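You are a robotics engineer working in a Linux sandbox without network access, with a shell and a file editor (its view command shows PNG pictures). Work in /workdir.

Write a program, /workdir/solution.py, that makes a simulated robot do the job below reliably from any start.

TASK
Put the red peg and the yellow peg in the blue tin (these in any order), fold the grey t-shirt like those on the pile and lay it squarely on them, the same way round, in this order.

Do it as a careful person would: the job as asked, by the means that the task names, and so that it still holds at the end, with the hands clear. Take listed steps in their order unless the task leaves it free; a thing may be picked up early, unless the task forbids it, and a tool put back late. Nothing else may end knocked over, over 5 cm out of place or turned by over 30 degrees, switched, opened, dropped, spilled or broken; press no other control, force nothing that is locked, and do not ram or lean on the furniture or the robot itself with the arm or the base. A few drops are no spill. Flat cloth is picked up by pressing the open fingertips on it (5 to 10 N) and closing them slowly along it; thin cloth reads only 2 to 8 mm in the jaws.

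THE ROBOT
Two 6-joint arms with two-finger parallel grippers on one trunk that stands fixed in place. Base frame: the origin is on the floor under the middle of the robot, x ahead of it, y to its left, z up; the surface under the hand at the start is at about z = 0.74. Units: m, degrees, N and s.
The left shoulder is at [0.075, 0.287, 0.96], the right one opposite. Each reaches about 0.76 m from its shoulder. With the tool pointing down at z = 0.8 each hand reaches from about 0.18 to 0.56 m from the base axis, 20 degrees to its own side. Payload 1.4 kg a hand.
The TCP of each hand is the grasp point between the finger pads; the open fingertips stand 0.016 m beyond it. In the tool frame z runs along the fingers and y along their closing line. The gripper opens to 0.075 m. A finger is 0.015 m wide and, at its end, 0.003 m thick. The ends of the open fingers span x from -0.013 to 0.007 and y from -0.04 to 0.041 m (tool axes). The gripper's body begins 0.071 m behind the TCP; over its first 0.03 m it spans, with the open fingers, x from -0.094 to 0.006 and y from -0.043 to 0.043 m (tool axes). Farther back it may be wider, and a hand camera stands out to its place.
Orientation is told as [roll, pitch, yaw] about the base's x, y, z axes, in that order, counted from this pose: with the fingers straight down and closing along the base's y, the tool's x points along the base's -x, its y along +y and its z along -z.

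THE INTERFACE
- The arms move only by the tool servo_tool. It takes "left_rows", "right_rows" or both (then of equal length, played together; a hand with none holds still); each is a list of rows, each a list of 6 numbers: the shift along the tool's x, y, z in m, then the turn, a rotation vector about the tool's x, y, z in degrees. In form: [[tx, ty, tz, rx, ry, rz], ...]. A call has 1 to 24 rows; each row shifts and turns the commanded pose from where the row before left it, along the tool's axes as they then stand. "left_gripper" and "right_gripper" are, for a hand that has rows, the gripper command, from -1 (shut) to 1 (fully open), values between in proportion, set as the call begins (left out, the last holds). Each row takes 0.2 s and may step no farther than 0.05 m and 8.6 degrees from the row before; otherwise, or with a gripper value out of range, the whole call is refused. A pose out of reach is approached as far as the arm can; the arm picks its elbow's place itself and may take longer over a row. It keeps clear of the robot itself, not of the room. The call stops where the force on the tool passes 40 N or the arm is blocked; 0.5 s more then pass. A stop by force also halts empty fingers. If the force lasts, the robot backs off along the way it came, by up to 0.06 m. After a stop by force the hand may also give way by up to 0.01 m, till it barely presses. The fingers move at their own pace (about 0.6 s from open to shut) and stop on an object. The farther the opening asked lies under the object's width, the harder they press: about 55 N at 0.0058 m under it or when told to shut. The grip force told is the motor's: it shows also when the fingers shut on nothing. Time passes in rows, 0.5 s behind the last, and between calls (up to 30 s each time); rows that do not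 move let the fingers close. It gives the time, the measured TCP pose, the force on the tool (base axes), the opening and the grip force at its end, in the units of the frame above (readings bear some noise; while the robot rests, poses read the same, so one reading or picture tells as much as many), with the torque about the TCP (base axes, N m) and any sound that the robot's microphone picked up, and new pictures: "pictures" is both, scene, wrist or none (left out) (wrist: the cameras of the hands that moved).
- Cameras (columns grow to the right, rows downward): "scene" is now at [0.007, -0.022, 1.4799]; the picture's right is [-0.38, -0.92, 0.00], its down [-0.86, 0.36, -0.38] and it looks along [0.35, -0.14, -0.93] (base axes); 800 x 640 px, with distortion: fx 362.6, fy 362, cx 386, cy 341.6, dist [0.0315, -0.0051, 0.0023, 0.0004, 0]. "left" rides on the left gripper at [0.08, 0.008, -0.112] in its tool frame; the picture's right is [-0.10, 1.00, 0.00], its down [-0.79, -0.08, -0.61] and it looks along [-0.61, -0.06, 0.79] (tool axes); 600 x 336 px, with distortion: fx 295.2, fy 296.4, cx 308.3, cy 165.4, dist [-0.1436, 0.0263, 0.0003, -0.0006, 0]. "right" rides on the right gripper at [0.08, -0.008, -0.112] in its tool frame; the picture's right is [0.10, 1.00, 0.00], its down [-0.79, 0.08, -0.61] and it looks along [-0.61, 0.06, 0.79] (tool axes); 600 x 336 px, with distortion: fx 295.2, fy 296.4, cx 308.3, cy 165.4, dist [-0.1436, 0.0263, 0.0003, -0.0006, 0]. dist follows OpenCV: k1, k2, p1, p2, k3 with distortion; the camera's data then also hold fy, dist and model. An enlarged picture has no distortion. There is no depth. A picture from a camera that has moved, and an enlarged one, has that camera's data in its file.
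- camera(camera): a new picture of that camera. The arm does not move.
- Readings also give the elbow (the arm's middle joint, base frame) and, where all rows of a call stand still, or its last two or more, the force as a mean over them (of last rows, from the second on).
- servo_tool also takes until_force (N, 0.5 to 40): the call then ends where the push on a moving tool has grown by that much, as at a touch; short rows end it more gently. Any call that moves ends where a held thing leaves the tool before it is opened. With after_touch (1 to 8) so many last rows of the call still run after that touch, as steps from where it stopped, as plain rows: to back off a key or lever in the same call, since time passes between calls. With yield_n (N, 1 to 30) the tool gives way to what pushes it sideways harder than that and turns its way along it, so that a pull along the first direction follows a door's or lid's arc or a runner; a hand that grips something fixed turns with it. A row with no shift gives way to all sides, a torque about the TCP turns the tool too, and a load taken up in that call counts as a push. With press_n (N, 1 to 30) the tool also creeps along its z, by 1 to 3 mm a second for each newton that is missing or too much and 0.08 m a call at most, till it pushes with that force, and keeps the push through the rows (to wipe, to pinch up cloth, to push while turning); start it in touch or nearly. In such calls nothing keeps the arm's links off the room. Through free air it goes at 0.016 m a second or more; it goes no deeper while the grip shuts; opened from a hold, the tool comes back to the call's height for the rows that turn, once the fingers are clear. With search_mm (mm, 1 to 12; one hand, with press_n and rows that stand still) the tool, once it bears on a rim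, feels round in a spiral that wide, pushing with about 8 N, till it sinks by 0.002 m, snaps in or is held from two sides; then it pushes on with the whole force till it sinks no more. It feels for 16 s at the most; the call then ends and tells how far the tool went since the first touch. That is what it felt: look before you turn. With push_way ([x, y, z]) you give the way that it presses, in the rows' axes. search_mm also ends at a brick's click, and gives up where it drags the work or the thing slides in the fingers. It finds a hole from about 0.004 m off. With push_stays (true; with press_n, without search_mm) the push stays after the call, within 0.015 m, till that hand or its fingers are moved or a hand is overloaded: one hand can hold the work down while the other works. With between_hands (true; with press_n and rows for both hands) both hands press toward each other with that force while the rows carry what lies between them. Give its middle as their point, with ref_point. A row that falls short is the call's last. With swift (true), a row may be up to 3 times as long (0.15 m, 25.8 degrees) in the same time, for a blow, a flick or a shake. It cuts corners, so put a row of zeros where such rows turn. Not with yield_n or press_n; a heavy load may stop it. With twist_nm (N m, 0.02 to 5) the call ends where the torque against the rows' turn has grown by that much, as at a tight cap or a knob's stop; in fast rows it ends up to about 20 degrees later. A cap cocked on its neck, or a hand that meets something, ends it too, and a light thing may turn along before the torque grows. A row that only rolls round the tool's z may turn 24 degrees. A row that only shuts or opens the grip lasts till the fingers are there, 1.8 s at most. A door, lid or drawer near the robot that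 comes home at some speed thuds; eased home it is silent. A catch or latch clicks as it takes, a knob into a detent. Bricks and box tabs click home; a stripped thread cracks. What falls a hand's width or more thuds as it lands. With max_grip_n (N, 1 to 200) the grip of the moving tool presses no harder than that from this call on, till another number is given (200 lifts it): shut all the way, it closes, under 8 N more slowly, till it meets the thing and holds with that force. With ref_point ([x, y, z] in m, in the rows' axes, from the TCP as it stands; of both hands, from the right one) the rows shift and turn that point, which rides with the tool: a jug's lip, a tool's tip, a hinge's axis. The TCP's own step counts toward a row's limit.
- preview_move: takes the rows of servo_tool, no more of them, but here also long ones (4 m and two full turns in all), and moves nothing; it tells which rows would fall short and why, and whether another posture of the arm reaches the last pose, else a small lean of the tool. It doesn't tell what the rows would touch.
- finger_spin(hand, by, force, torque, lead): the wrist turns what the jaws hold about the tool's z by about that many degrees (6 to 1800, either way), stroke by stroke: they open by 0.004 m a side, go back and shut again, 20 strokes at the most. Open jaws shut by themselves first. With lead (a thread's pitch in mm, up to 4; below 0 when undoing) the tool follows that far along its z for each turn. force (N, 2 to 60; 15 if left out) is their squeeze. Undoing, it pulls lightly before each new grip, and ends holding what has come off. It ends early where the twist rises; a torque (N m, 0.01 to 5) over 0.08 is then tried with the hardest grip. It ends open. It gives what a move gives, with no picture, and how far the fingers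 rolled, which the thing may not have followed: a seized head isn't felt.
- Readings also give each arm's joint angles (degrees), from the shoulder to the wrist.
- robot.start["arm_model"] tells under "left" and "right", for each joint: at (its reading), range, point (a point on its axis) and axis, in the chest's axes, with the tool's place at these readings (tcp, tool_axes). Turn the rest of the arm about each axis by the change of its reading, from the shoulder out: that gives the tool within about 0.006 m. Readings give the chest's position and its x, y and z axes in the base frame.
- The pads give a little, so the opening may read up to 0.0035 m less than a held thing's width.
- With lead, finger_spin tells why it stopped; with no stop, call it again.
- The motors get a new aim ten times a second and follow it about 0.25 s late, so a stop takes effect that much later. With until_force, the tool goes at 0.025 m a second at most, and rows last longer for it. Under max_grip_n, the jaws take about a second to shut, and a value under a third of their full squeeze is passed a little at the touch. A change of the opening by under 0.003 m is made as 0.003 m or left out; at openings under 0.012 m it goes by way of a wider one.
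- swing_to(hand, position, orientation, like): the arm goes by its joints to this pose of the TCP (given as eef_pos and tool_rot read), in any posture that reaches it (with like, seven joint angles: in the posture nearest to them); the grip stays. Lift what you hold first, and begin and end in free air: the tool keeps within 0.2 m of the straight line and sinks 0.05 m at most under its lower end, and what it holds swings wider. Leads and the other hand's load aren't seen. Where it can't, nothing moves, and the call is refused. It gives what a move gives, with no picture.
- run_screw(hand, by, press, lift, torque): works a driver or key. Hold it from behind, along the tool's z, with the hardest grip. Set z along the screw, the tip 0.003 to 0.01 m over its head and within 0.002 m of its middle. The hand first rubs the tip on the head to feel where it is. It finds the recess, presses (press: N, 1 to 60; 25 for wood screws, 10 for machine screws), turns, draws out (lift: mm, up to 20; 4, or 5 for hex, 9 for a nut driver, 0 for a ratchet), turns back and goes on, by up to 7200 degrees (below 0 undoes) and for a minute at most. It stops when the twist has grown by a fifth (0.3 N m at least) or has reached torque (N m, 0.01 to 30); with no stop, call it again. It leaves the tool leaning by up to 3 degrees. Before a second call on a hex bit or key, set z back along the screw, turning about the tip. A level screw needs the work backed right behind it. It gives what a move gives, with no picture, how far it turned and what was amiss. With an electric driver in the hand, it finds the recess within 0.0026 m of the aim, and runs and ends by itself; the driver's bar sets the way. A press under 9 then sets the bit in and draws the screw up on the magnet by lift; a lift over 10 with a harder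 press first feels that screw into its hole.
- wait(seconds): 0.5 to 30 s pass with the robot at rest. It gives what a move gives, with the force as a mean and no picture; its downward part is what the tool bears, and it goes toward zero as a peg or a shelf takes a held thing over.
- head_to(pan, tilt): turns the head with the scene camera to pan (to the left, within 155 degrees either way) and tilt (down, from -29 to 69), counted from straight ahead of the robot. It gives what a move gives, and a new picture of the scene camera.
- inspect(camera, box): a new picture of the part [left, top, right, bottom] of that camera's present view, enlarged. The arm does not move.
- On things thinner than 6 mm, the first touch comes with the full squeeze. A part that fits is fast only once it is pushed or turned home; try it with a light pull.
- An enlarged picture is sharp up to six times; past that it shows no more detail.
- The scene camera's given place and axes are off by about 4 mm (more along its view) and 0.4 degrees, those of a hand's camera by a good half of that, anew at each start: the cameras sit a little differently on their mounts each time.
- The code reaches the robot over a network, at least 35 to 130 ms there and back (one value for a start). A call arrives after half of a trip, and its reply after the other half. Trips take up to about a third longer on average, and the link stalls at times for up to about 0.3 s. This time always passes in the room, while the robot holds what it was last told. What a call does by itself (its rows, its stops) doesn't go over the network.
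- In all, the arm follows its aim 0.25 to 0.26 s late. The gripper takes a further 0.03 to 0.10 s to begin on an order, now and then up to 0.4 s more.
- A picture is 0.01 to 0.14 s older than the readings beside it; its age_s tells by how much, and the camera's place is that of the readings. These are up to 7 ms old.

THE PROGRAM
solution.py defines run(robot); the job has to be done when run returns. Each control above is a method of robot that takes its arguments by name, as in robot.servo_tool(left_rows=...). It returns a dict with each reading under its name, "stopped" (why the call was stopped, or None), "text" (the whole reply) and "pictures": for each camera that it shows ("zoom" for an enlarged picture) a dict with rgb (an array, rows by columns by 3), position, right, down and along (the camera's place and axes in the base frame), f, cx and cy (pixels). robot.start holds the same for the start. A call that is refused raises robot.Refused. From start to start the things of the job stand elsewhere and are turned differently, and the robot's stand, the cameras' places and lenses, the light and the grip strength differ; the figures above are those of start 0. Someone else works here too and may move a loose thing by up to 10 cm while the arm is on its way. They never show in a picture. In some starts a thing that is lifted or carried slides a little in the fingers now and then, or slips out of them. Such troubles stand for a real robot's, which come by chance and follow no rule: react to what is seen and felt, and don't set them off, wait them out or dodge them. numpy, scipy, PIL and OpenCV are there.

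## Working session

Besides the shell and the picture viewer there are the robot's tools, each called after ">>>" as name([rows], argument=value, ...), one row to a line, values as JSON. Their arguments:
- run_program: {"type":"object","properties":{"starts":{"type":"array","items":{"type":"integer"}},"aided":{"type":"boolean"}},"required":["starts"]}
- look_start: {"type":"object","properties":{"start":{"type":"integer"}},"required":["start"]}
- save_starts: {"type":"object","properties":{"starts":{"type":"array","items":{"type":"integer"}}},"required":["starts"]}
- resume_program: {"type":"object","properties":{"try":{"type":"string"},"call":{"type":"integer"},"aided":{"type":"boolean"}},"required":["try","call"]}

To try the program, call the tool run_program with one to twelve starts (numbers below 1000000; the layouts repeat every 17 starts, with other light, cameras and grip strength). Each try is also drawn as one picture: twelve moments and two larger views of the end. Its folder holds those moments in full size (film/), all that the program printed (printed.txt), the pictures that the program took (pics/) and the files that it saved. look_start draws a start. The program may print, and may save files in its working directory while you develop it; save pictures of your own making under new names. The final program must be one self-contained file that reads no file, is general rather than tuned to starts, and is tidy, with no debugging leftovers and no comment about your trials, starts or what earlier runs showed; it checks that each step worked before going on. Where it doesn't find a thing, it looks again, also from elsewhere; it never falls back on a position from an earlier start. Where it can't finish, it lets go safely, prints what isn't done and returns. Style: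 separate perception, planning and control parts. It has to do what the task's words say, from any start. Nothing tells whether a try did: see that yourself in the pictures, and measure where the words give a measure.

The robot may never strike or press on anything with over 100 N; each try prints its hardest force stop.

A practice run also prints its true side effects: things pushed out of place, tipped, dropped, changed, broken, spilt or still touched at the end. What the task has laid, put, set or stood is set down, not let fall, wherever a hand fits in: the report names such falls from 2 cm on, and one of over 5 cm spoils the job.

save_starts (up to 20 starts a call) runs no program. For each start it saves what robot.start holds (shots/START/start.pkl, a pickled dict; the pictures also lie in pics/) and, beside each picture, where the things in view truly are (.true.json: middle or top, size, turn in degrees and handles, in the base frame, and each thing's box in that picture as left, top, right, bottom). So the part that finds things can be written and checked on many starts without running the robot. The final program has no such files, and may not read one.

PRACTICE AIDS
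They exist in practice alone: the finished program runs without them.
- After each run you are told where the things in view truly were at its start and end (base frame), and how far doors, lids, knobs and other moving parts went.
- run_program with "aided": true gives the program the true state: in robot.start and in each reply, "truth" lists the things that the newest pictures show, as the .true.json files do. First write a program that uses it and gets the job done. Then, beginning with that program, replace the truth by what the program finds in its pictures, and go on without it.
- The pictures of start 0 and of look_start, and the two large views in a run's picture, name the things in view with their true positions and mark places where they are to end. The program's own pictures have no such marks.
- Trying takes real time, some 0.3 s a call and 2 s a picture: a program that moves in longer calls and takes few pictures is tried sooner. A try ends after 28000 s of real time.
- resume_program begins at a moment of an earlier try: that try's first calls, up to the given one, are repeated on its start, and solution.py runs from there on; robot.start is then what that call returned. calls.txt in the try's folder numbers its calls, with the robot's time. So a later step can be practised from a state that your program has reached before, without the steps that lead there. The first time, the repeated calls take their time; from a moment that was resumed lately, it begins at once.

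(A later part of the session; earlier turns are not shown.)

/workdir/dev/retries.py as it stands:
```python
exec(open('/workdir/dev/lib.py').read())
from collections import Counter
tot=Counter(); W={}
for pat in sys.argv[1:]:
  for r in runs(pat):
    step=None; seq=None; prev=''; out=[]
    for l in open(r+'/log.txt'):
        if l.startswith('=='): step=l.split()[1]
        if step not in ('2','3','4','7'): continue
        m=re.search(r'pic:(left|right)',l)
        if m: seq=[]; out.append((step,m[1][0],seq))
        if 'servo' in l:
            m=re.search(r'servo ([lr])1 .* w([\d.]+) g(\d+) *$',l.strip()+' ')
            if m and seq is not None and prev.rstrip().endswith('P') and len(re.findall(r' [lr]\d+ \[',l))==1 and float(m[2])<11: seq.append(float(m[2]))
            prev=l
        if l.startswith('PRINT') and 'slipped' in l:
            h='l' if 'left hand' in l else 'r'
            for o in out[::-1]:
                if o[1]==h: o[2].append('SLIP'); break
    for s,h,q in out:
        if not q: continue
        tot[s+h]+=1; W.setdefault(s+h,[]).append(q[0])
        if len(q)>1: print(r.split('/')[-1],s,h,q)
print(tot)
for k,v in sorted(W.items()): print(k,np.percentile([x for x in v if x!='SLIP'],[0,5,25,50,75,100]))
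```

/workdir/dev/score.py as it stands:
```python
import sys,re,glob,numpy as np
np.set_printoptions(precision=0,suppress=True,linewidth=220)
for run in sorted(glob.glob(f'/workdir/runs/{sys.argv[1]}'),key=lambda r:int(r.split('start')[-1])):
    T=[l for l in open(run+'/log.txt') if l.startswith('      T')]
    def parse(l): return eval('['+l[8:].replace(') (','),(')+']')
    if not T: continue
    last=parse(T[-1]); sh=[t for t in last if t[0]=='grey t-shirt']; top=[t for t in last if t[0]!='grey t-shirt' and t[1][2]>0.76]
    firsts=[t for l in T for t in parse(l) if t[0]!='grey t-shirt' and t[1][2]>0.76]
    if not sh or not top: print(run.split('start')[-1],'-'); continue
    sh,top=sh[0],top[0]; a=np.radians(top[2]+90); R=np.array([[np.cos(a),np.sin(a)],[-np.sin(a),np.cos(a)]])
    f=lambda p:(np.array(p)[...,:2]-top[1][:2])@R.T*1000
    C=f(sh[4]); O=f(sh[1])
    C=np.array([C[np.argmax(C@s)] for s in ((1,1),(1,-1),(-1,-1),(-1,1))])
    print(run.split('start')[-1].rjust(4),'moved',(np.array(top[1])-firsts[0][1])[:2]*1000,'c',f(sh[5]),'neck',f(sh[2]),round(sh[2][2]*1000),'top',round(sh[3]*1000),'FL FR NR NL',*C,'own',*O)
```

>>> run_program(starts=[6,9,14,3,26,23,31,12,29,19,33,20], aided=true)

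```text
start 6: the program ran to its end; ended at 378 s after 233 calls; force stops 0; side effects: none; picture: runs/056_start6/film.png
truly, at the start (base frame, m): red peg middle [0.344, 0.055, 0.748], turned -80.0 degrees; peg tin top [0.644, 0.169, 0.744], turned -77.0 degrees; yellow peg middle [0.417, 0.078, 0.748], turned -73.0 degrees; grey t-shirt middle [0.444, -0.18, 0.742], its own corners (two of the hem, then the upper outer ends) [[0.184, -0.362, 0.742], [0.184, 0.002, 0.743], [0.571, 0.095, 0.743], [0.571, -0.455, 0.743]], the middle of its top edge [0.668, -0.18, 0.742], 100% lying open; hessian middle [0.332, 0.334, 0.759], its own corners [[0.314, 0.443, 0.743], [0.346, 0.346, 0.743], [0.417, 0.236, 0.743], [0.229, 0.319, 0.743]], 35% lying open; short fence middle [0.53, 0.37, 0.758], turned -90.0 degrees; blue tin middle [0.644, 0.169, 0.757], turned -77.0 degrees; short fence middle [0.58, 0.37, 0.758], turned -90.0 degrees
truly, at the end (base frame, m): red peg middle [0.638, 0.185, 0.752], turned 15.0 degrees; peg tin top [0.644, 0.169, 0.744], turned -77.0 degrees; yellow peg middle [0.648, 0.16, 0.752], turned 24.0 degrees; grey t-shirt middle [0.459, -0.054, 0.744], its own corners (two of the hem, then the upper outer ends) [[0.184, -0.136, 0.742], [0.221, 0.024, 0.756], [0.576, -0.095, 0.756], [0.545, -0.305, 0.742]], the middle of its top edge [0.683, -0.049, 0.742], 75% lying open; hessian middle [0.332, 0.334, 0.759], its own corners [[0.314, 0.443, 0.743], [0.346, 0.346, 0.743], [0.417, 0.236, 0.743], [0.229, 0.319, 0.743]], 35% lying open; folded grey t-shirt middle [0.33, -0.547, 0.771], turned -104.0 degrees; folded grey t-shirt middle [0.338, -0.56, 0.75], turned -107.0 degrees; short fence middle [0.53, 0.37, 0.758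], turned -90.0 degrees; long fence middle [0.495, 0.635, 0.759], turned -90.0 degrees; short fence middle [0.58, 0.37, 0.758], turned -90.0 degrees; long fence middle [0.545, 0.635, 0.758], turned -90.0 degrees
While trying to fold its right side in: the shirt is not where it was seen.
While trying to fold its right side in: the shirt is not where it was seen.
While trying to fold its right side in: the shirt is not where it was seen.
While trying to fold its right side in: the shirt is not where it was seen.
While trying to fold its right side in: the shirt is not where it was seen.
While trying to fold its right side in: the shirt is not where it was seen.
GAVE UP fold its right side in

start 9: the program ran to its end; ended at 356 s after 220 calls; force stops 0; side effects: none; picture: runs/056_start9/film.png
truly, at the start (base frame, m): red peg middle [0.312, 0.053, 0.748], turned -75.0 degrees; peg tin top [0.662, 0.122, 0.744], turned -90.0 degrees; yellow peg middle [0.45, 0.089, 0.748], turned -84.0 degrees; grey t-shirt middle [0.444, -0.18, 0.742], its own corners (two of the hem, then the upper outer ends) [[0.184, -0.362, 0.742], [0.184, 0.002, 0.743], [0.571, 0.095, 0.743], [0.571, -0.455, 0.743]], the middle of its top edge [0.668, -0.18, 0.742], 100% lying open; hessian middle [0.332, 0.334, 0.759], its own corners [[0.314, 0.443, 0.743], [0.346, 0.346, 0.743], [0.417, 0.236, 0.743], [0.229, 0.319, 0.743]], 35% lying open; long fence middle [0.495, 0.635, 0.759], turned -90.0 degrees; short fence middle [0.53, 0.37, 0.758], turned -90.0 degrees; long fence middle [0.545, 0.635, 0.758], turned -90.0 degrees; short fence middle [0.58, 0.37, 0.758], turned -90.0 degrees; casting frame leaflet middle [0.734, 0.555, 0.873], turned -90.0 degrees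; folded grey t-shirt middle [0.304, -0.494, 0.771], turned -85.0 degrees; folded grey t-shirt middle [0.317, -0.498, 0.75], turned -88.0 degrees
truly, at the end (base frame, m): red peg middle [0.659, 0.14, 0.752], turned 3.0 degrees; peg tin top [0.662, 0.122, 0.744], turned -90.0 degrees; yellow peg middle [0.664, 0.11, 0.752], turned 0.0 degrees; grey t-shirt middle [0.284, -0.509, 0.793], its own corners (two of the hem, then the upper outer ends) [[0.409, -0.463, 0.793], [0.411, -0.543, 0.794], [0.287, -0.475, 0.803], [0.28, -0.472, 0.795]], the middle of its top edge [0.39, -0.508, 0.787], 28% lying open; hessian middle [0.332, 0.334, 0.759], its own corners [[0.314, 0.443, 0.743], [0.346, 0.346, 0.743], [0.417, 0.236, 0.743], [0.229, 0.319, 0.743]], 35% lying open; folded grey t-shirt middle [0.304, -0.494, 0.771], turned -85.0 degrees; folded grey t-shirt middle [0.317, -0.498, 0.75], turned -88.0 degrees; short fence middle [0.53, 0.37, 0.758], turned -90.0 degrees; long fence middle [0.495, 0.635, 0.759], turned -90.0 degrees; short fence middle [0.58, 0.37, 0.758], turned -90.0 degrees; long fence middle [0.545, 0.635, 0.758], turned -90.0 degrees

start 14: the program ran to its end; ended at 363 s after 218 calls; force stops 0; side effects: none; picture: runs/056_start14/film.png
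truly, at the start (base frame, m): red peg middle [0.333, 0.051, 0.748], turned -91.0 degrees; peg tin top [0.627, 0.185, 0.744], turned -80.0 degrees; yellow peg middle [0.411, 0.062, 0.748], turned -59.0 degrees; grey t-shirt middle [0.444, -0.18, 0.742], its own corners (two of the hem, then the upper outer ends) [[0.184, -0.362, 0.742], [0.184, 0.002, 0.743], [0.571, 0.095, 0.743], [0.571, -0.455, 0.743]], the middle of its top edge [0.668, -0.18, 0.742], 100% lying open; hessian middle [0.332, 0.334, 0.759], its own corners [[0.314, 0.443, 0.743], [0.346, 0.346, 0.743], [0.417, 0.236, 0.743], [0.229, 0.319, 0.743]], 35% lying open; blue tin middle [0.627, 0.185, 0.757], turned -80.0 degrees; folded grey t-shirt middle [0.33, -0.564, 0.771], turned -76.0 degrees; short fence middle [0.53, 0.37, 0.758], turned -90.0 degrees; folded grey t-shirt middle [0.344, -0.562, 0.75], turned -78.0 degrees; short fence middle [0.58, 0.37, 0.758], turned -90.0 degrees
truly, at the end (base frame, m): red peg middle [0.618, 0.203, 0.752], turned 11.0 degrees; peg tin top [0.627, 0.185, 0.744], turned -80.0 degrees; yellow peg middle [0.635, 0.171, 0.752], turned 20.0 degrees; grey t-shirt middle [0.32, -0.577, 0.794], its own corners (two of the hem, then the upper outer ends) [[0.435, -0.516, 0.791], [0.452, -0.587, 0.796], [0.3, -0.56, 0.801], [0.341, -0.554, 0.788]], the middle of its top edge [0.422, -0.562, 0.787], 28% lying open; hessian middle [0.332, 0.334, 0.759], its own corners [[0.314, 0.443, 0.743], [0.346, 0.346, 0.743], [0.417, 0.236, 0.743], [0.229, 0.319, 0.743]], 35% lying open; folded grey t-shirt middle [0.33, -0.564, 0.771], turned -76.0 degrees; folded grey t-shirt middle [0.344, -0.562, 0.75], turned -78.0 degrees; short fence middle [0.53, 0.37, 0.758],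 turned -90.0 degrees; long fence middle [0.495, 0.635, 0.759], turned -90.0 degrees; short fence middle [0.58, 0.37, 0.758], turned -90.0 degrees; long fence middle [0.545, 0.635, 0.758], turned -90.0 degrees

start 3: the program ran to its end; ended at 376 s after 220 calls; force stops 0; side effects: none; picture: runs/056_start3/film.png
truly, at the start (base frame, m): red peg middle [0.313, 0.151, 0.748], turned -85.0 degrees; peg tin top [0.655, 0.287, 0.744], turned -95.0 degrees; yellow peg middle [0.406, 0.149, 0.748], turned -92.0 degrees; grey t-shirt middle [0.444, -0.08, 0.742], its own corners (two of the hem, then the upper outer ends) [[0.184, -0.262, 0.742], [0.184, 0.102, 0.743], [0.571, 0.195, 0.743], [0.571, -0.355, 0.743]], the middle of its top edge [0.668, -0.08, 0.742], 100% lying open; hessian middle [0.332, 0.434, 0.759], its own corners [[0.314, 0.543, 0.743], [0.346, 0.446, 0.743], [0.417, 0.336, 0.743], [0.229, 0.419, 0.743]], 35% lying open; short fence middle [0.53, 0.47, 0.758], turned -90.0 degrees; blue tin middle [0.655, 0.287, 0.757], turned -95.0 degrees; short fence middle [0.58, 0.47, 0.758], turned -90.0 degrees
truly, at the end (base frame, m): red peg middle [0.654, 0.31, 0.752], turned 0.0 degrees; peg tin top [0.655, 0.287, 0.744], turned -95.0 degrees; yellow peg middle [0.656, 0.284, 0.752], turned 9.0 degrees; grey t-shirt middle [0.324, -0.461, 0.793], its own corners (two of the hem, then the upper outer ends) [[0.464, -0.414, 0.789], [0.462, -0.502, 0.795], [0.292, -0.443, 0.787], [0.312, -0.426, 0.799]], the middle of its top edge [0.422, -0.469, 0.787], 30% lying open; hessian middle [0.332, 0.434, 0.759], its own corners [[0.314, 0.543, 0.743], [0.346, 0.446, 0.743], [0.417, 0.336, 0.743], [0.229, 0.419, 0.743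]], 35% lying open; folded grey t-shirt middle [0.34, -0.455, 0.771], turned -88.0 degrees; folded grey t-shirt middle [0.349, -0.461, 0.75], turned -91.0 degrees; short fence middle [0.53, 0.47, 0.758], turned -90.0 degrees; short fence middle [0.58, 0.47, 0.758], turned -90.0 degrees

start 26: the program ran to its end; ended at 372 s after 218 calls; force stops 0; side effects: none; picture: runs/056_start26/film.png
truly, at the start (base frame, m): red peg middle [0.312, 0.053, 0.748], turned -75.0 degrees; peg tin top [0.662, 0.122, 0.744], turned -90.0 degrees; yellow peg middle [0.45, 0.089, 0.748], turned -84.0 degrees; grey t-shirt middle [0.444, -0.18, 0.742], its own corners (two of the hem, then the upper outer ends) [[0.184, -0.362, 0.742], [0.184, 0.002, 0.743], [0.571, 0.095, 0.743], [0.571, -0.455, 0.743]], the middle of its top edge [0.668, -0.18, 0.742], 100% lying open; hessian middle [0.332, 0.334, 0.759], its own corners [[0.314, 0.443, 0.743], [0.346, 0.346, 0.743], [0.417, 0.236, 0.743], [0.229, 0.319, 0.743]], 35% lying open; long fence middle [0.495, 0.635, 0.759], turned -90.0 degrees; short fence middle [0.53, 0.37, 0.758], turned -90.0 degrees; long fence middle [0.545, 0.635, 0.758], turned -90.0 degrees; short fence middle [0.58, 0.37, 0.758], turned -90.0 degrees; casting frame leaflet middle [0.734, 0.555, 0.873], turned -90.0 degrees; folded grey t-shirt middle [0.304, -0.494, 0.771], turned -85.0 degrees
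truly, at the end (base frame, m): red peg middle [0.656, 0.141, 0.752], turned -1.0 degrees; peg tin top [0.662, 0.122, 0.744], turned -90.0 degrees; yellow peg middle [0.664, 0.104, 0.752], turned 2.0 degrees; grey t-shirt middle [0.278, -0.511, 0.793], its own corners (two of the hem, then the upper outer ends) [[0.413, -0.465, 0.794], [0.422, -0.557, 0.796], [0.242, -0.491, 0.794], [0.266, -0.523, 0.788]], the middle of its top edge [0.382, -0.515, 0.787], 29% lying open; hessian middle [0.332, 0.334, 0.759], its own corners [[0.314, 0.443, 0.743], [0.346, 0.346, 0.743], [0.417, 0.236, 0.743], [0.229, 0.319, 0.743]], 35% lying open; folded grey t-shirt middle [0.304, -0.494, 0.771], turned -85.0 degrees; folded grey t-shirt middle [0.317, -0.498, 0.75], turned -88.0 degrees; short fence middle [0.53, 0.37, 0.758], turned -90.0 degrees; long fence middle [0.495, 0.635, 0.759], turned -90.0 degrees; short fence middle [0.58, 0.37, 0.758], turned -90.0 degrees; long fence middle [0.545, 0.635, 0.758], turned -90.0 degrees

start 23: the program ran to its end; ended at 371 s after 233 calls; force stops 0; side effects: none; picture: runs/056_start23/film.png
truly, at the start (base frame, m): red peg middle [0.344, 0.055, 0.748], turned -80.0 degrees; peg tin top [0.644, 0.169, 0.744], turned -77.0 degrees; yellow peg middle [0.417, 0.078, 0.748], turned -73.0 degrees; grey t-shirt middle [0.444, -0.18, 0.742], its own corners (two of the hem, then the upper outer ends) [[0.184, -0.362, 0.742], [0.184, 0.002, 0.743], [0.571, 0.095, 0.743], [0.571, -0.455, 0.743]], the middle of its top edge [0.668, -0.18, 0.742], 100% lying open; hessian middle [0.332, 0.334, 0.759], its own corners [[0.314, 0.443, 0.743], [0.346, 0.346, 0.743], [0.417, 0.236, 0.743], [0.229, 0.319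, 0.743]], 35% lying open; short fence middle [0.53, 0.37, 0.758], turned -90.0 degrees; blue tin middle [0.644, 0.169, 0.757], turned -77.0 degrees; short fence middle [0.58, 0.37, 0.758], turned -90.0 degrees
truly, at the end (base frame, m): red peg middle [0.636, 0.19, 0.752], turned 13.0 degrees; peg tin top [0.644, 0.169, 0.744], turned -77.0 degrees; yellow peg middle [0.646, 0.159, 0.752], turned 6.0 degrees; grey t-shirt middle [0.309, -0.549, 0.794], its own corners (two of the hem, then the upper outer ends) [[0.45, -0.535, 0.789], [0.434, -0.587, 0.793], [0.324, -0.523, 0.794], [0.291, -0.577, 0.792]], the middle of its top edge [0.408, -0.569, 0.788], 28% lying open; hessian middle [0.332, 0.334, 0.759], its own corners [[0.314, 0.443, 0.743], [0.346, 0.346, 0.743], [0.417, 0.236, 0.743], [0.229, 0.319, 0.743]], 35% lying open; folded grey t-shirt middle [0.33, -0.547, 0.771], turned -104.0 degrees; folded grey t-shirt middle [0.338, -0.56, 0.75], turned -107.0 degrees; short fence middle [0.53, 0.37, 0.758], turned -90.0 degrees; long fence middle [0.495, 0.635, 0.759], turned -90.0 degrees; short fence middle [0.58, 0.37, 0.758], turned -90.0 degrees; long fence middle [0.545, 0.635, 0.758], turned -90.0 degrees

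start 31: the program ran to its end; ended at 373 s after 216 calls; force stops 0; side effects: none; picture: runs/056_start31/film.png
truly, at the start (base frame, m): red peg middle [0.333, 0.051, 0.748], turned -91.0 degrees; peg tin top [0.627, 0.185, 0.744], turned -80.0 degrees; yellow peg middle [0.411, 0.062, 0.748], turned -59.0 degrees; grey t-shirt middle [0.444, -0.18, 0.742], its own corners (two of the hem, then the upper outer ends) [[0.184, -0.362, 0.742], [0.184, 0.002, 0.743], [0.571, 0.095, 0.743], [0.571, -0.455, 0.743]], the middle of its top edge [0.668, -0.18, 0.742], 100% lying open; hessian middle [0.332, 0.334, 0.759], its own corners [[0.314, 0.443, 0.743], [0.346, 0.346, 0.743], [0.417, 0.236, 0.743], [0.229, 0.319, 0.743]], 35% lying open; blue tin middle [0.627, 0.185, 0.757], turned -80.0 degrees; short fence middle [0.53, 0.37, 0.758], turned -90.0 degrees; short fence middle [0.58, 0.37, 0.758], turned -90.0 degrees
truly, at the end (base frame, m): red peg middle [0.62, 0.206, 0.752], turned 13.0 degrees; peg tin top [0.627, 0.185, 0.744], turned -80.0 degrees; yellow peg middle [0.629, 0.179, 0.752], turned 14.0 degrees; grey t-shirt middle [0.324, -0.589, 0.792], its own corners (two of the hem, then the upper outer ends) [[0.459, -0.528, 0.792], [0.466, -0.619, 0.792], [0.31, -0.574, 0.8], [0.322, -0.627, 0.79]], the middle of its top edge [0.423, -0.567, 0.787], 29% lying open; hessian middle [0.332, 0.334, 0.759], its own corners [[0.314, 0.443, 0.743], [0.346, 0.346, 0.743], [0.417, 0.236, 0.743], [0.229, 0.319, 0.743]], 35% lying open; folded grey t-shirt middle [0.33, -0.564, 0.771], turned -76.0 degrees; folded grey t-shirt middle [0.344, -0.562, 0.75], turned -78.0 degrees; short fence middle [0.53, 0.37, 0.758], turned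 -90.0 degrees; long fence middle [0.495, 0.635, 0.759], turned -90.0 degrees; short fence middle [0.58, 0.37, 0.758], turned -90.0 degrees; long fence middle [0.545, 0.635, 0.758], turned -90.0 degrees

start 12: the program ran to its end; ended at 402 s after 233 calls; force stops 0; side effects: none; picture: runs/056_start12/film.png
truly, at the start (base frame, m): red peg middle [0.316, 0.176, 0.748], turned -164.0 degrees; peg tin top [0.668, 0.206, 0.744], turned -114.0 degrees; yellow peg middle [0.539, 0.223, 0.748], turned -51.0 degrees; grey t-shirt middle [0.444, -0.13, 0.742], its own corners (two of the hem, then the upper outer ends) [[0.184, -0.312, 0.742], [0.184, 0.052, 0.743], [0.571, 0.145, 0.743], [0.571, -0.405, 0.743]], the middle of its top edge [0.668, -0.13, 0.742], 100% lying open; hessian middle [0.332, 0.384, 0.759], its own corners [[0.314, 0.493, 0.743], [0.346, 0.396, 0.743], [0.417, 0.286, 0.743], [0.229, 0.369, 0.743]], 35% lying open; long fence middle [0.495, 0.685, 0.759], turned -90.0 degrees; long fence middle [0.545, 0.685, 0.758], turned -90.0 degrees; short fence middle [0.53, 0.42, 0.758], turned -90.0 degrees; short fence middle [0.58, 0.42, 0.758], turned -90.0 degrees
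truly, at the end (base frame, m): red peg middle [0.675, 0.22, 0.752], turned 119.0 degrees; peg tin top [0.668, 0.206, 0.744], turned -114.0 degrees; yellow peg middle [0.656, 0.186, 0.752], turned -30.0 degrees; grey t-shirt middle [0.332, -0.532, 0.794], its own corners (two of the hem, then the upper outer ends) [[0.452, -0.482, 0.793], [0.464, -0.548, 0.792], [0.326, -0.507, 0.8], [0.321, -0.542, 0.786]], the middle of its top edge [0.44, -0.514, 0.787], 27% lying open; hessian middle [0.332, 0.384, 0.759], its own corners [[0.314, 0.493, 0.743], [0.346, 0.396, 0.743], [0.417, 0.286, 0.743], [0.229, 0.369, 0.743]], 35% lying open; folded grey t-shirt middle [0.341, -0.513, 0.771], turned -79.0 degrees; folded grey t-shirt middle [0.355, -0.512, 0.75], turned -82.0 degrees; short fence middle [0.53, 0.42, 0.758], turned -90.0 degrees; short fence middle [0.58, 0.42, 0.758], turned -90.0 degrees; long fence middle [0.495, 0.685, 0.759], turned -90.0 degrees

start 29: the program ran to its end; ended at 368 s after 223 calls; force stops 0; side effects: red peg was let fall 3 cm into its place; picture: runs/056_start29/film.png
truly, at the start (base frame, m): red peg middle [0.316, 0.176, 0.748], turned -164.0 degrees; peg tin top [0.668, 0.206, 0.744], turned -114.0 degrees; yellow peg middle [0.539, 0.223, 0.748], turned -51.0 degrees; grey t-shirt middle [0.444, -0.13, 0.742], its own corners (two of the hem, then the upper outer ends) [[0.184, -0.312, 0.742], [0.184, 0.052, 0.743], [0.571, 0.145, 0.743], [0.571, -0.405, 0.743]], the middle of its top edge [0.668, -0.13, 0.742], 100% lying open; hessian middle [0.332, 0.384, 0.759], its own corners [[0.314, 0.493, 0.743], [0.346, 0.396, 0.743], [0.417, 0.286, 0.743], [0.229, 0.369, 0.743]], 35% lying open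; long fence middle [0.495, 0.685, 0.759], turned -90.0 degrees; long fence middle [0.545, 0.685, 0.758], turned -90.0 degrees; short fence middle [0.53, 0.42, 0.758], turned -90.0 degrees; short fence middle [0.58, 0.42, 0.758], turned -90.0 degrees
truly, at the end (base frame, m): red peg middle [0.689, 0.237, 0.752], turned 159.0 degrees; peg tin top [0.666, 0.207, 0.744], turned -114.0 degrees; yellow peg middle [0.653, 0.194, 0.752], turned -26.0 degrees; grey t-shirt middle [0.319, -0.524, 0.794], its own corners (two of the hem, then the upper outer ends) [[0.452, -0.461, 0.796], [0.449, -0.527, 0.796], [0.321, -0.566, 0.79], [0.281, -0.458, 0.79]], the middle of its top edge [0.419, -0.498, 0.787], 29% lying open; hessian middle [0.332, 0.384, 0.759], its own corners [[0.314, 0.493, 0.743], [0.346, 0.396, 0.743], [0.417, 0.286, 0.743], [0.229, 0.369, 0.743]], 35% lying open; folded grey t-shirt middle [0.341, -0.513, 0.771], turned -79.0 degrees; folded grey t-shirt middle [0.355, -0.512, 0.75], turned -82.0 degrees; short fence middle [0.53, 0.42, 0.758], turned -90.0 degrees; short fence middle [0.58, 0.42, 0.758], turned -90.0 degrees; long fence middle [0.495, 0.685, 0.759], turned -90.0 degrees

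start 19: the program ran to its end; ended at 372 s after 219 calls; force stops 0; side effects: none; picture: runs/056_start19/film.png
truly, at the start (base frame, m): red peg middle [0.373, 0.106, 0.748], turned -114.0 degrees; peg tin top [0.744, 0.129, 0.744], turned -102.0 degrees; yellow peg middle [0.466, 0.129, 0.748], turned -73.0 degrees; grey t-shirt middle [0.494, -0.13, 0.742], its own corners (two of the hem, then the upper outer ends) [[0.234, -0.312, 0.742], [0.234, 0.052, 0.743], [0.621, 0.145, 0.743], [0.621, -0.405, 0.743]], the middle of its top edge [0.718, -0.13, 0.742], 100% lying open; hessian middle [0.382, 0.384, 0.759], its own corners [[0.364, 0.493, 0.743], [0.396, 0.396, 0.743], [0.467, 0.286, 0.743], [0.279, 0.369, 0.743]], 35% lying open; short fence middle [0.58, 0.42, 0.758], turned -90.0 degrees; short fence middle [0.63, 0.42, 0.758], turned -90.0 degrees
truly, at the end (base frame, m): red peg middle [0.745, 0.151, 0.752], turned -12.0 degrees; peg tin top [0.743, 0.129, 0.744], turned -102.0 degrees; yellow peg middle [0.731, 0.12, 0.752], turned -6.0 degrees; grey t-shirt middle [0.399, -0.493, 0.792], its own corners (two of the hem, then the upper outer ends) [[0.534, -0.474, 0.789], [0.537, -0.54, 0.787], [0.396, -0.46, 0.794], [0.398, -0.504, 0.788]], the middle of its top edge [0.492, -0.515, 0.787], 29% lying open; hessian middle [0.382, 0.384, 0.759], its own corners [[0.364, 0.493, 0.743], [0.396, 0.396, 0.743], [0.467, 0.286, 0.743], [0.279, 0.369, 0.743]], 35% lying open; folded grey t-shirt middle [0.404, -0.501, 0.771], turned -93.0 degrees; folded grey t-shirt middle [0.413, -0.512, 0.75], turned -96.0 degrees; short fence middle [0.58, 0.42, 0.758], turned -90.0 degrees

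start 33: the program ran to its end; ended at 365 s after 231 calls; force stops 0; side effects: none; picture: runs/056_start33/film.png
truly, at the start (base frame, m): red peg middle [0.305, 0.068, 0.748], turned -100.0 degrees; peg tin top [0.618, 0.17, 0.744], turned -74.0 degrees; yellow peg middle [0.429, 0.077, 0.748], turned -94.0 degrees; grey t-shirt middle [0.444, -0.18, 0.742], its own corners (two of the hem, then the upper outer ends) [[0.184, -0.362, 0.742], [0.184, 0.002, 0.743], [0.571, 0.095, 0.743], [0.571, -0.455, 0.743]], the middle of its top edge [0.668, -0.18, 0.742], 100% lying open; hessian middle [0.332, 0.334, 0.759], its own corners [[0.314, 0.443, 0.743], [0.346, 0.346, 0.743], [0.417, 0.236, 0.743], [0.229, 0.319, 0.743]], 35% lying open; short fence middle [0.53, 0.37, 0.758], turned -90.0 degrees; blue tin middle [0.618, 0.17, 0.757], turned -74.0 degrees; short fence middle [0.58, 0.37, 0.758], turned -90.0 degrees
truly, at the end (base frame, m): red peg middle [0.61, 0.187, 0.752], turned 6.0 degrees; peg tin top [0.618, 0.169, 0.744], turned -73.0 degrees; yellow peg middle [0.619, 0.161, 0.752], turned 18.0 degrees; grey t-shirt middle [0.368, -0.582, 0.794], its own corners (two of the hem, then the upper outer ends) [[0.497, -0.539, 0.795], [0.499, -0.599, 0.793], [0.38, -0.546, 0.801], [0.361, -0.555, 0.789]], the middle of its top edge [0.468, -0.574, 0.787], 28% lying open; hessian middle [0.332, 0.334, 0.759], its own corners [[0.314, 0.443, 0.743], [0.346, 0.346, 0.743], [0.417, 0.236, 0.743], [0.229, 0.319, 0.743]], 35% lying open; short fence middle [0.53, 0.37, 0.758], turned -90.0 degrees; folded grey t-shirt middle [0.383, -0.576, 0.771], turned -83.0 degrees; folded grey t-shirt middle [0.397, -0.578, 0.75], turned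 -86.0 degrees; long fence middle [0.495, 0.635, 0.759], turned -90.0 degrees; short fence middle [0.58, 0.37, 0.758], turned -90.0 degrees; long fence middle [0.545, 0.635, 0.758], turned -90.0 degrees

start 20: the program ran to its end; ended at 377 s after 224 calls; force stops 0; side effects: none; picture: runs/056_start20/film.png
truly, at the start (base frame, m): red peg middle [0.313, 0.151, 0.748], turned -85.0 degrees; peg tin top [0.655, 0.287, 0.744], turned -95.0 degrees; yellow peg middle [0.406, 0.149, 0.748], turned -92.0 degrees; grey t-shirt middle [0.444, -0.08, 0.742], its own corners (two of the hem, then the upper outer ends) [[0.184, -0.262, 0.742], [0.184, 0.102, 0.743], [0.571, 0.195, 0.743], [0.571, -0.355, 0.743]], the middle of its top edge [0.668, -0.08, 0.742], 100% lying open; hessian middle [0.332, 0.434, 0.759], its own corners [[0.314, 0.543, 0.743], [0.346, 0.446, 0.743], [0.417, 0.336, 0.743], [0.229, 0.419, 0.743]], 35% lying open; short fence middle [0.53, 0.47, 0.758], turned -90.0 degrees; short fence middle [0.58, 0.47, 0.758], turned -90.0 degrees; blue tin middle [0.655, 0.287, 0.757], turned -95.0 degrees; folded grey t-shirt middle [0.34, -0.455, 0.771], turned -88.0 degrees
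truly, at the end (base frame, m): red peg middle [0.647, 0.31, 0.752], turned -2.0 degrees; peg tin top [0.655, 0.287, 0.744], turned -95.0 degrees; yellow peg middle [0.647, 0.283, 0.752], turned 6.0 degrees; grey t-shirt middle [0.326, -0.456, 0.792], its own corners (two of the hem, then the upper outer ends) [[0.449, -0.43, 0.797], [0.454, -0.487, 0.795], [0.336, -0.409, 0.796], [0.346, -0.505, 0.791]], the middle of its top edge [0.43, -0.459, 0.79], 29% lying open; hessian middle [0.332, 0.434, 0.759], its own corners [[0.314, 0.543, 0.743], [0.346, 0.446, 0.743], [0.417, 0.336, 0.743], [0.229, 0.419, 0.743]], 35% lying open; folded grey t-shirt middle [0.34, -0.455, 0.771], turned -88.0 degrees; folded grey t-shirt middle [0.349, -0.461, 0.75], turned -91.0 degrees; short fence middle [0.53, 0.47, 0.758], turned -90.0 degrees; short fence middle [0.58, 0.47, 0.758], turned -90.0 degrees
```

```bash
cd /workdir && python dev/score.py '056_start*' && python dev/offs.py '056_start*' && python dev/retries.py '056_start*'
```

```text
   3 moved [0. 0.] c [-16.  -5.] neck [ 81. -17.] 787 top 818 FL FR NR NL [131.  99.] [ 121. -109.] [-120.  -98.] [-117.   99.] own [125.  37.] [120. -51.] [-48.  14.] [-27.  30.]
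   6 moved [0. 0.] c [  6. 510.] neck [222. 569.] 742 top 767 FL FR NR NL [207. 664.] [150. 287.] [-241.  363.] [-263.  593.] own [-241.  363.] [-244.  528.] [129. 498.] [150. 287.]
   9 moved [0. 0.] c [-21. -13.] neck [ 84. -21.] 787 top 819 FL FR NR NL [110.  88.] [ 103. -116.] [-124. -116.] [-126.   87.] own [107.  22.] [102. -58.] [-15.  20.] [-22.  24.]
  12 moved [0. 0.] c [-12. -17.] neck [ 97. -20.] 787 top 822 FL FR NR NL [121.  81.] [ 111. -118.] [-115. -106.] [-117.   84.] own [115.   9.] [114. -58.] [-14.   9.] [-25. -25.]
  14 moved [0. 0.] c [-13. -10.] neck [ 90. -20.] 787 top 823 FL FR NR NL [122.  95.] [ 116. -111.] [-117. -104.] [-117.   86.] own [113.  21.] [113. -52.] [-28.  11.] [13.  7.]
  19 moved [0. 0.] c [-5.  8.] neck [89. -9.] 787 top 822 FL FR NR NL [138. 106.] [136. -89.] [-106.  -91.] [-105.  116.] own [128.  34.] [135. -32.] [-10.  41.] [-6. -3.]
  20 moved [0. 0.] c [-14.  -1.] neck [90. -7.] 790 top 818 FL FR NR NL [117. 101.] [120. -98.] [-116.  -92.] [-124.  101.] own [110.  21.] [113. -36.] [-2. 46.] [  4. -50.]
  23 moved [0. 0.] c [-20.  -7.] neck [81. -2.] 788 top 824 FL FR NR NL [ 99. 111.] [123. -76.] [-111. -111.] [-136.   74.] own [114.  41.] [111. -14.] [-12.  22.] [-31. -39.]
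  26 moved [0. 0.] c [-27. -15.] neck [ 76. -28.] 787 top 819 FL FR NR NL [117.  83.] [ 105. -118.] [-133. -103.] [-129.   85.] own [111.  19.] [112. -73.] [-62.   8.] [-40. -26.]
  29 moved [0. 0.] c [-24.  -7.] neck [79. -0.] 787 top 820 FL FR NR NL [121.  96.] [ 104. -103.] [-129.  -94.] [-126.   91.] own [119.  30.] [103. -34.] [-30. -48.] [-48.  65.]
  31 moved [0. 0.] c [-12. -23.] neck [ 90. -25.] 787 top 814 FL FR NR NL [142.  66.] [ 107. -122.] [-119. -100.] [-106.   86.] own [134.   4.] [119. -86.] [-22.  -5.] [-23. -59.]
  33 moved [0. 0.] c [-16.  -4.] neck [85. -8.] 787 top 820 FL FR NR NL [121.  98.] [ 117. -101.] [-124.  -90.] [-106.   99.] own [118.  23.] [112. -37.] [ 1. 30.] [-19.  24.]
056:3      2    3  188 |   -3   -0  206 |   -2    0  207 |   -2   -1  209 |  -13   -2  208
056:9      3   -1  198 |    2    2  210 |    5    2  212 |    4    2  212 |   -7   -4  204
056:12     5    2  183 |    6   -6  207 |    7   -6  204 |    8   -6  205 |   -2   -6  200
056:14     6    3  195 |   -5   -4  205 |  -10   -6  205 |  -10   -7  205 |  -12   -7  207
056:19     4   15  199 |  -10  -10  202 |   -9   -8  205 |   -9   -8  205 |  -19   -8  195
056:20     0   -3  192 |    1   -6  194 |   -2   -8  199 |   -3   -9  199 |   -9   -9  199
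056:23   -10  -23  191 |   -3   -4  187 |   -1   -3  186 |   -2   -4  188 |  -15   -4  189
056:26     9   -2  173 |    3    2  218 |    5    2  219 |    4    2  219 |  -12  -10  201
056:29   -13   -4  201 |   20    6  201 |   15    6  200 |   16    7  202 |    3    1  199
056:31   -12   -4  197 |   19    4  211 |   17    2  213 |   15    2  215 |   -0  -13  191
056:33    -3    5  196 |   14   -5  197 |    7   -5  196 |    6   -5  196 |   -8   -6  199
mean      -1   -1  192 |    4   -2  204 |    3   -2  204 |    3   -2  205 |   -8   -6  199
std        7    9    8 |    9    5    8 |    8    5    8 |    8    5    8 |    6    4    6
Counter({'3l': 17, '2r': 12, '2l': 12, '3r': 12, '4l': 12, '4r': 11, '7r': 11})
2l [1.9  1.9  2.1  2.55 2.9  3.8 ]
2r [1.9   1.9   2.075 3.1   4.125 4.6  ]
3l [1.6  1.84 2.8  3.5  3.8  4.5 ]
3r [1.3   1.465 1.85  2.7   3.125 3.6  ]
4l [0.    0.88  2.35  3.5   3.925 4.9  ]
4r [2.4  2.65 3.15 3.6  3.7  4.4 ]
7r [3.4 4.1 5.5 6.2 6.3 6.8]
```

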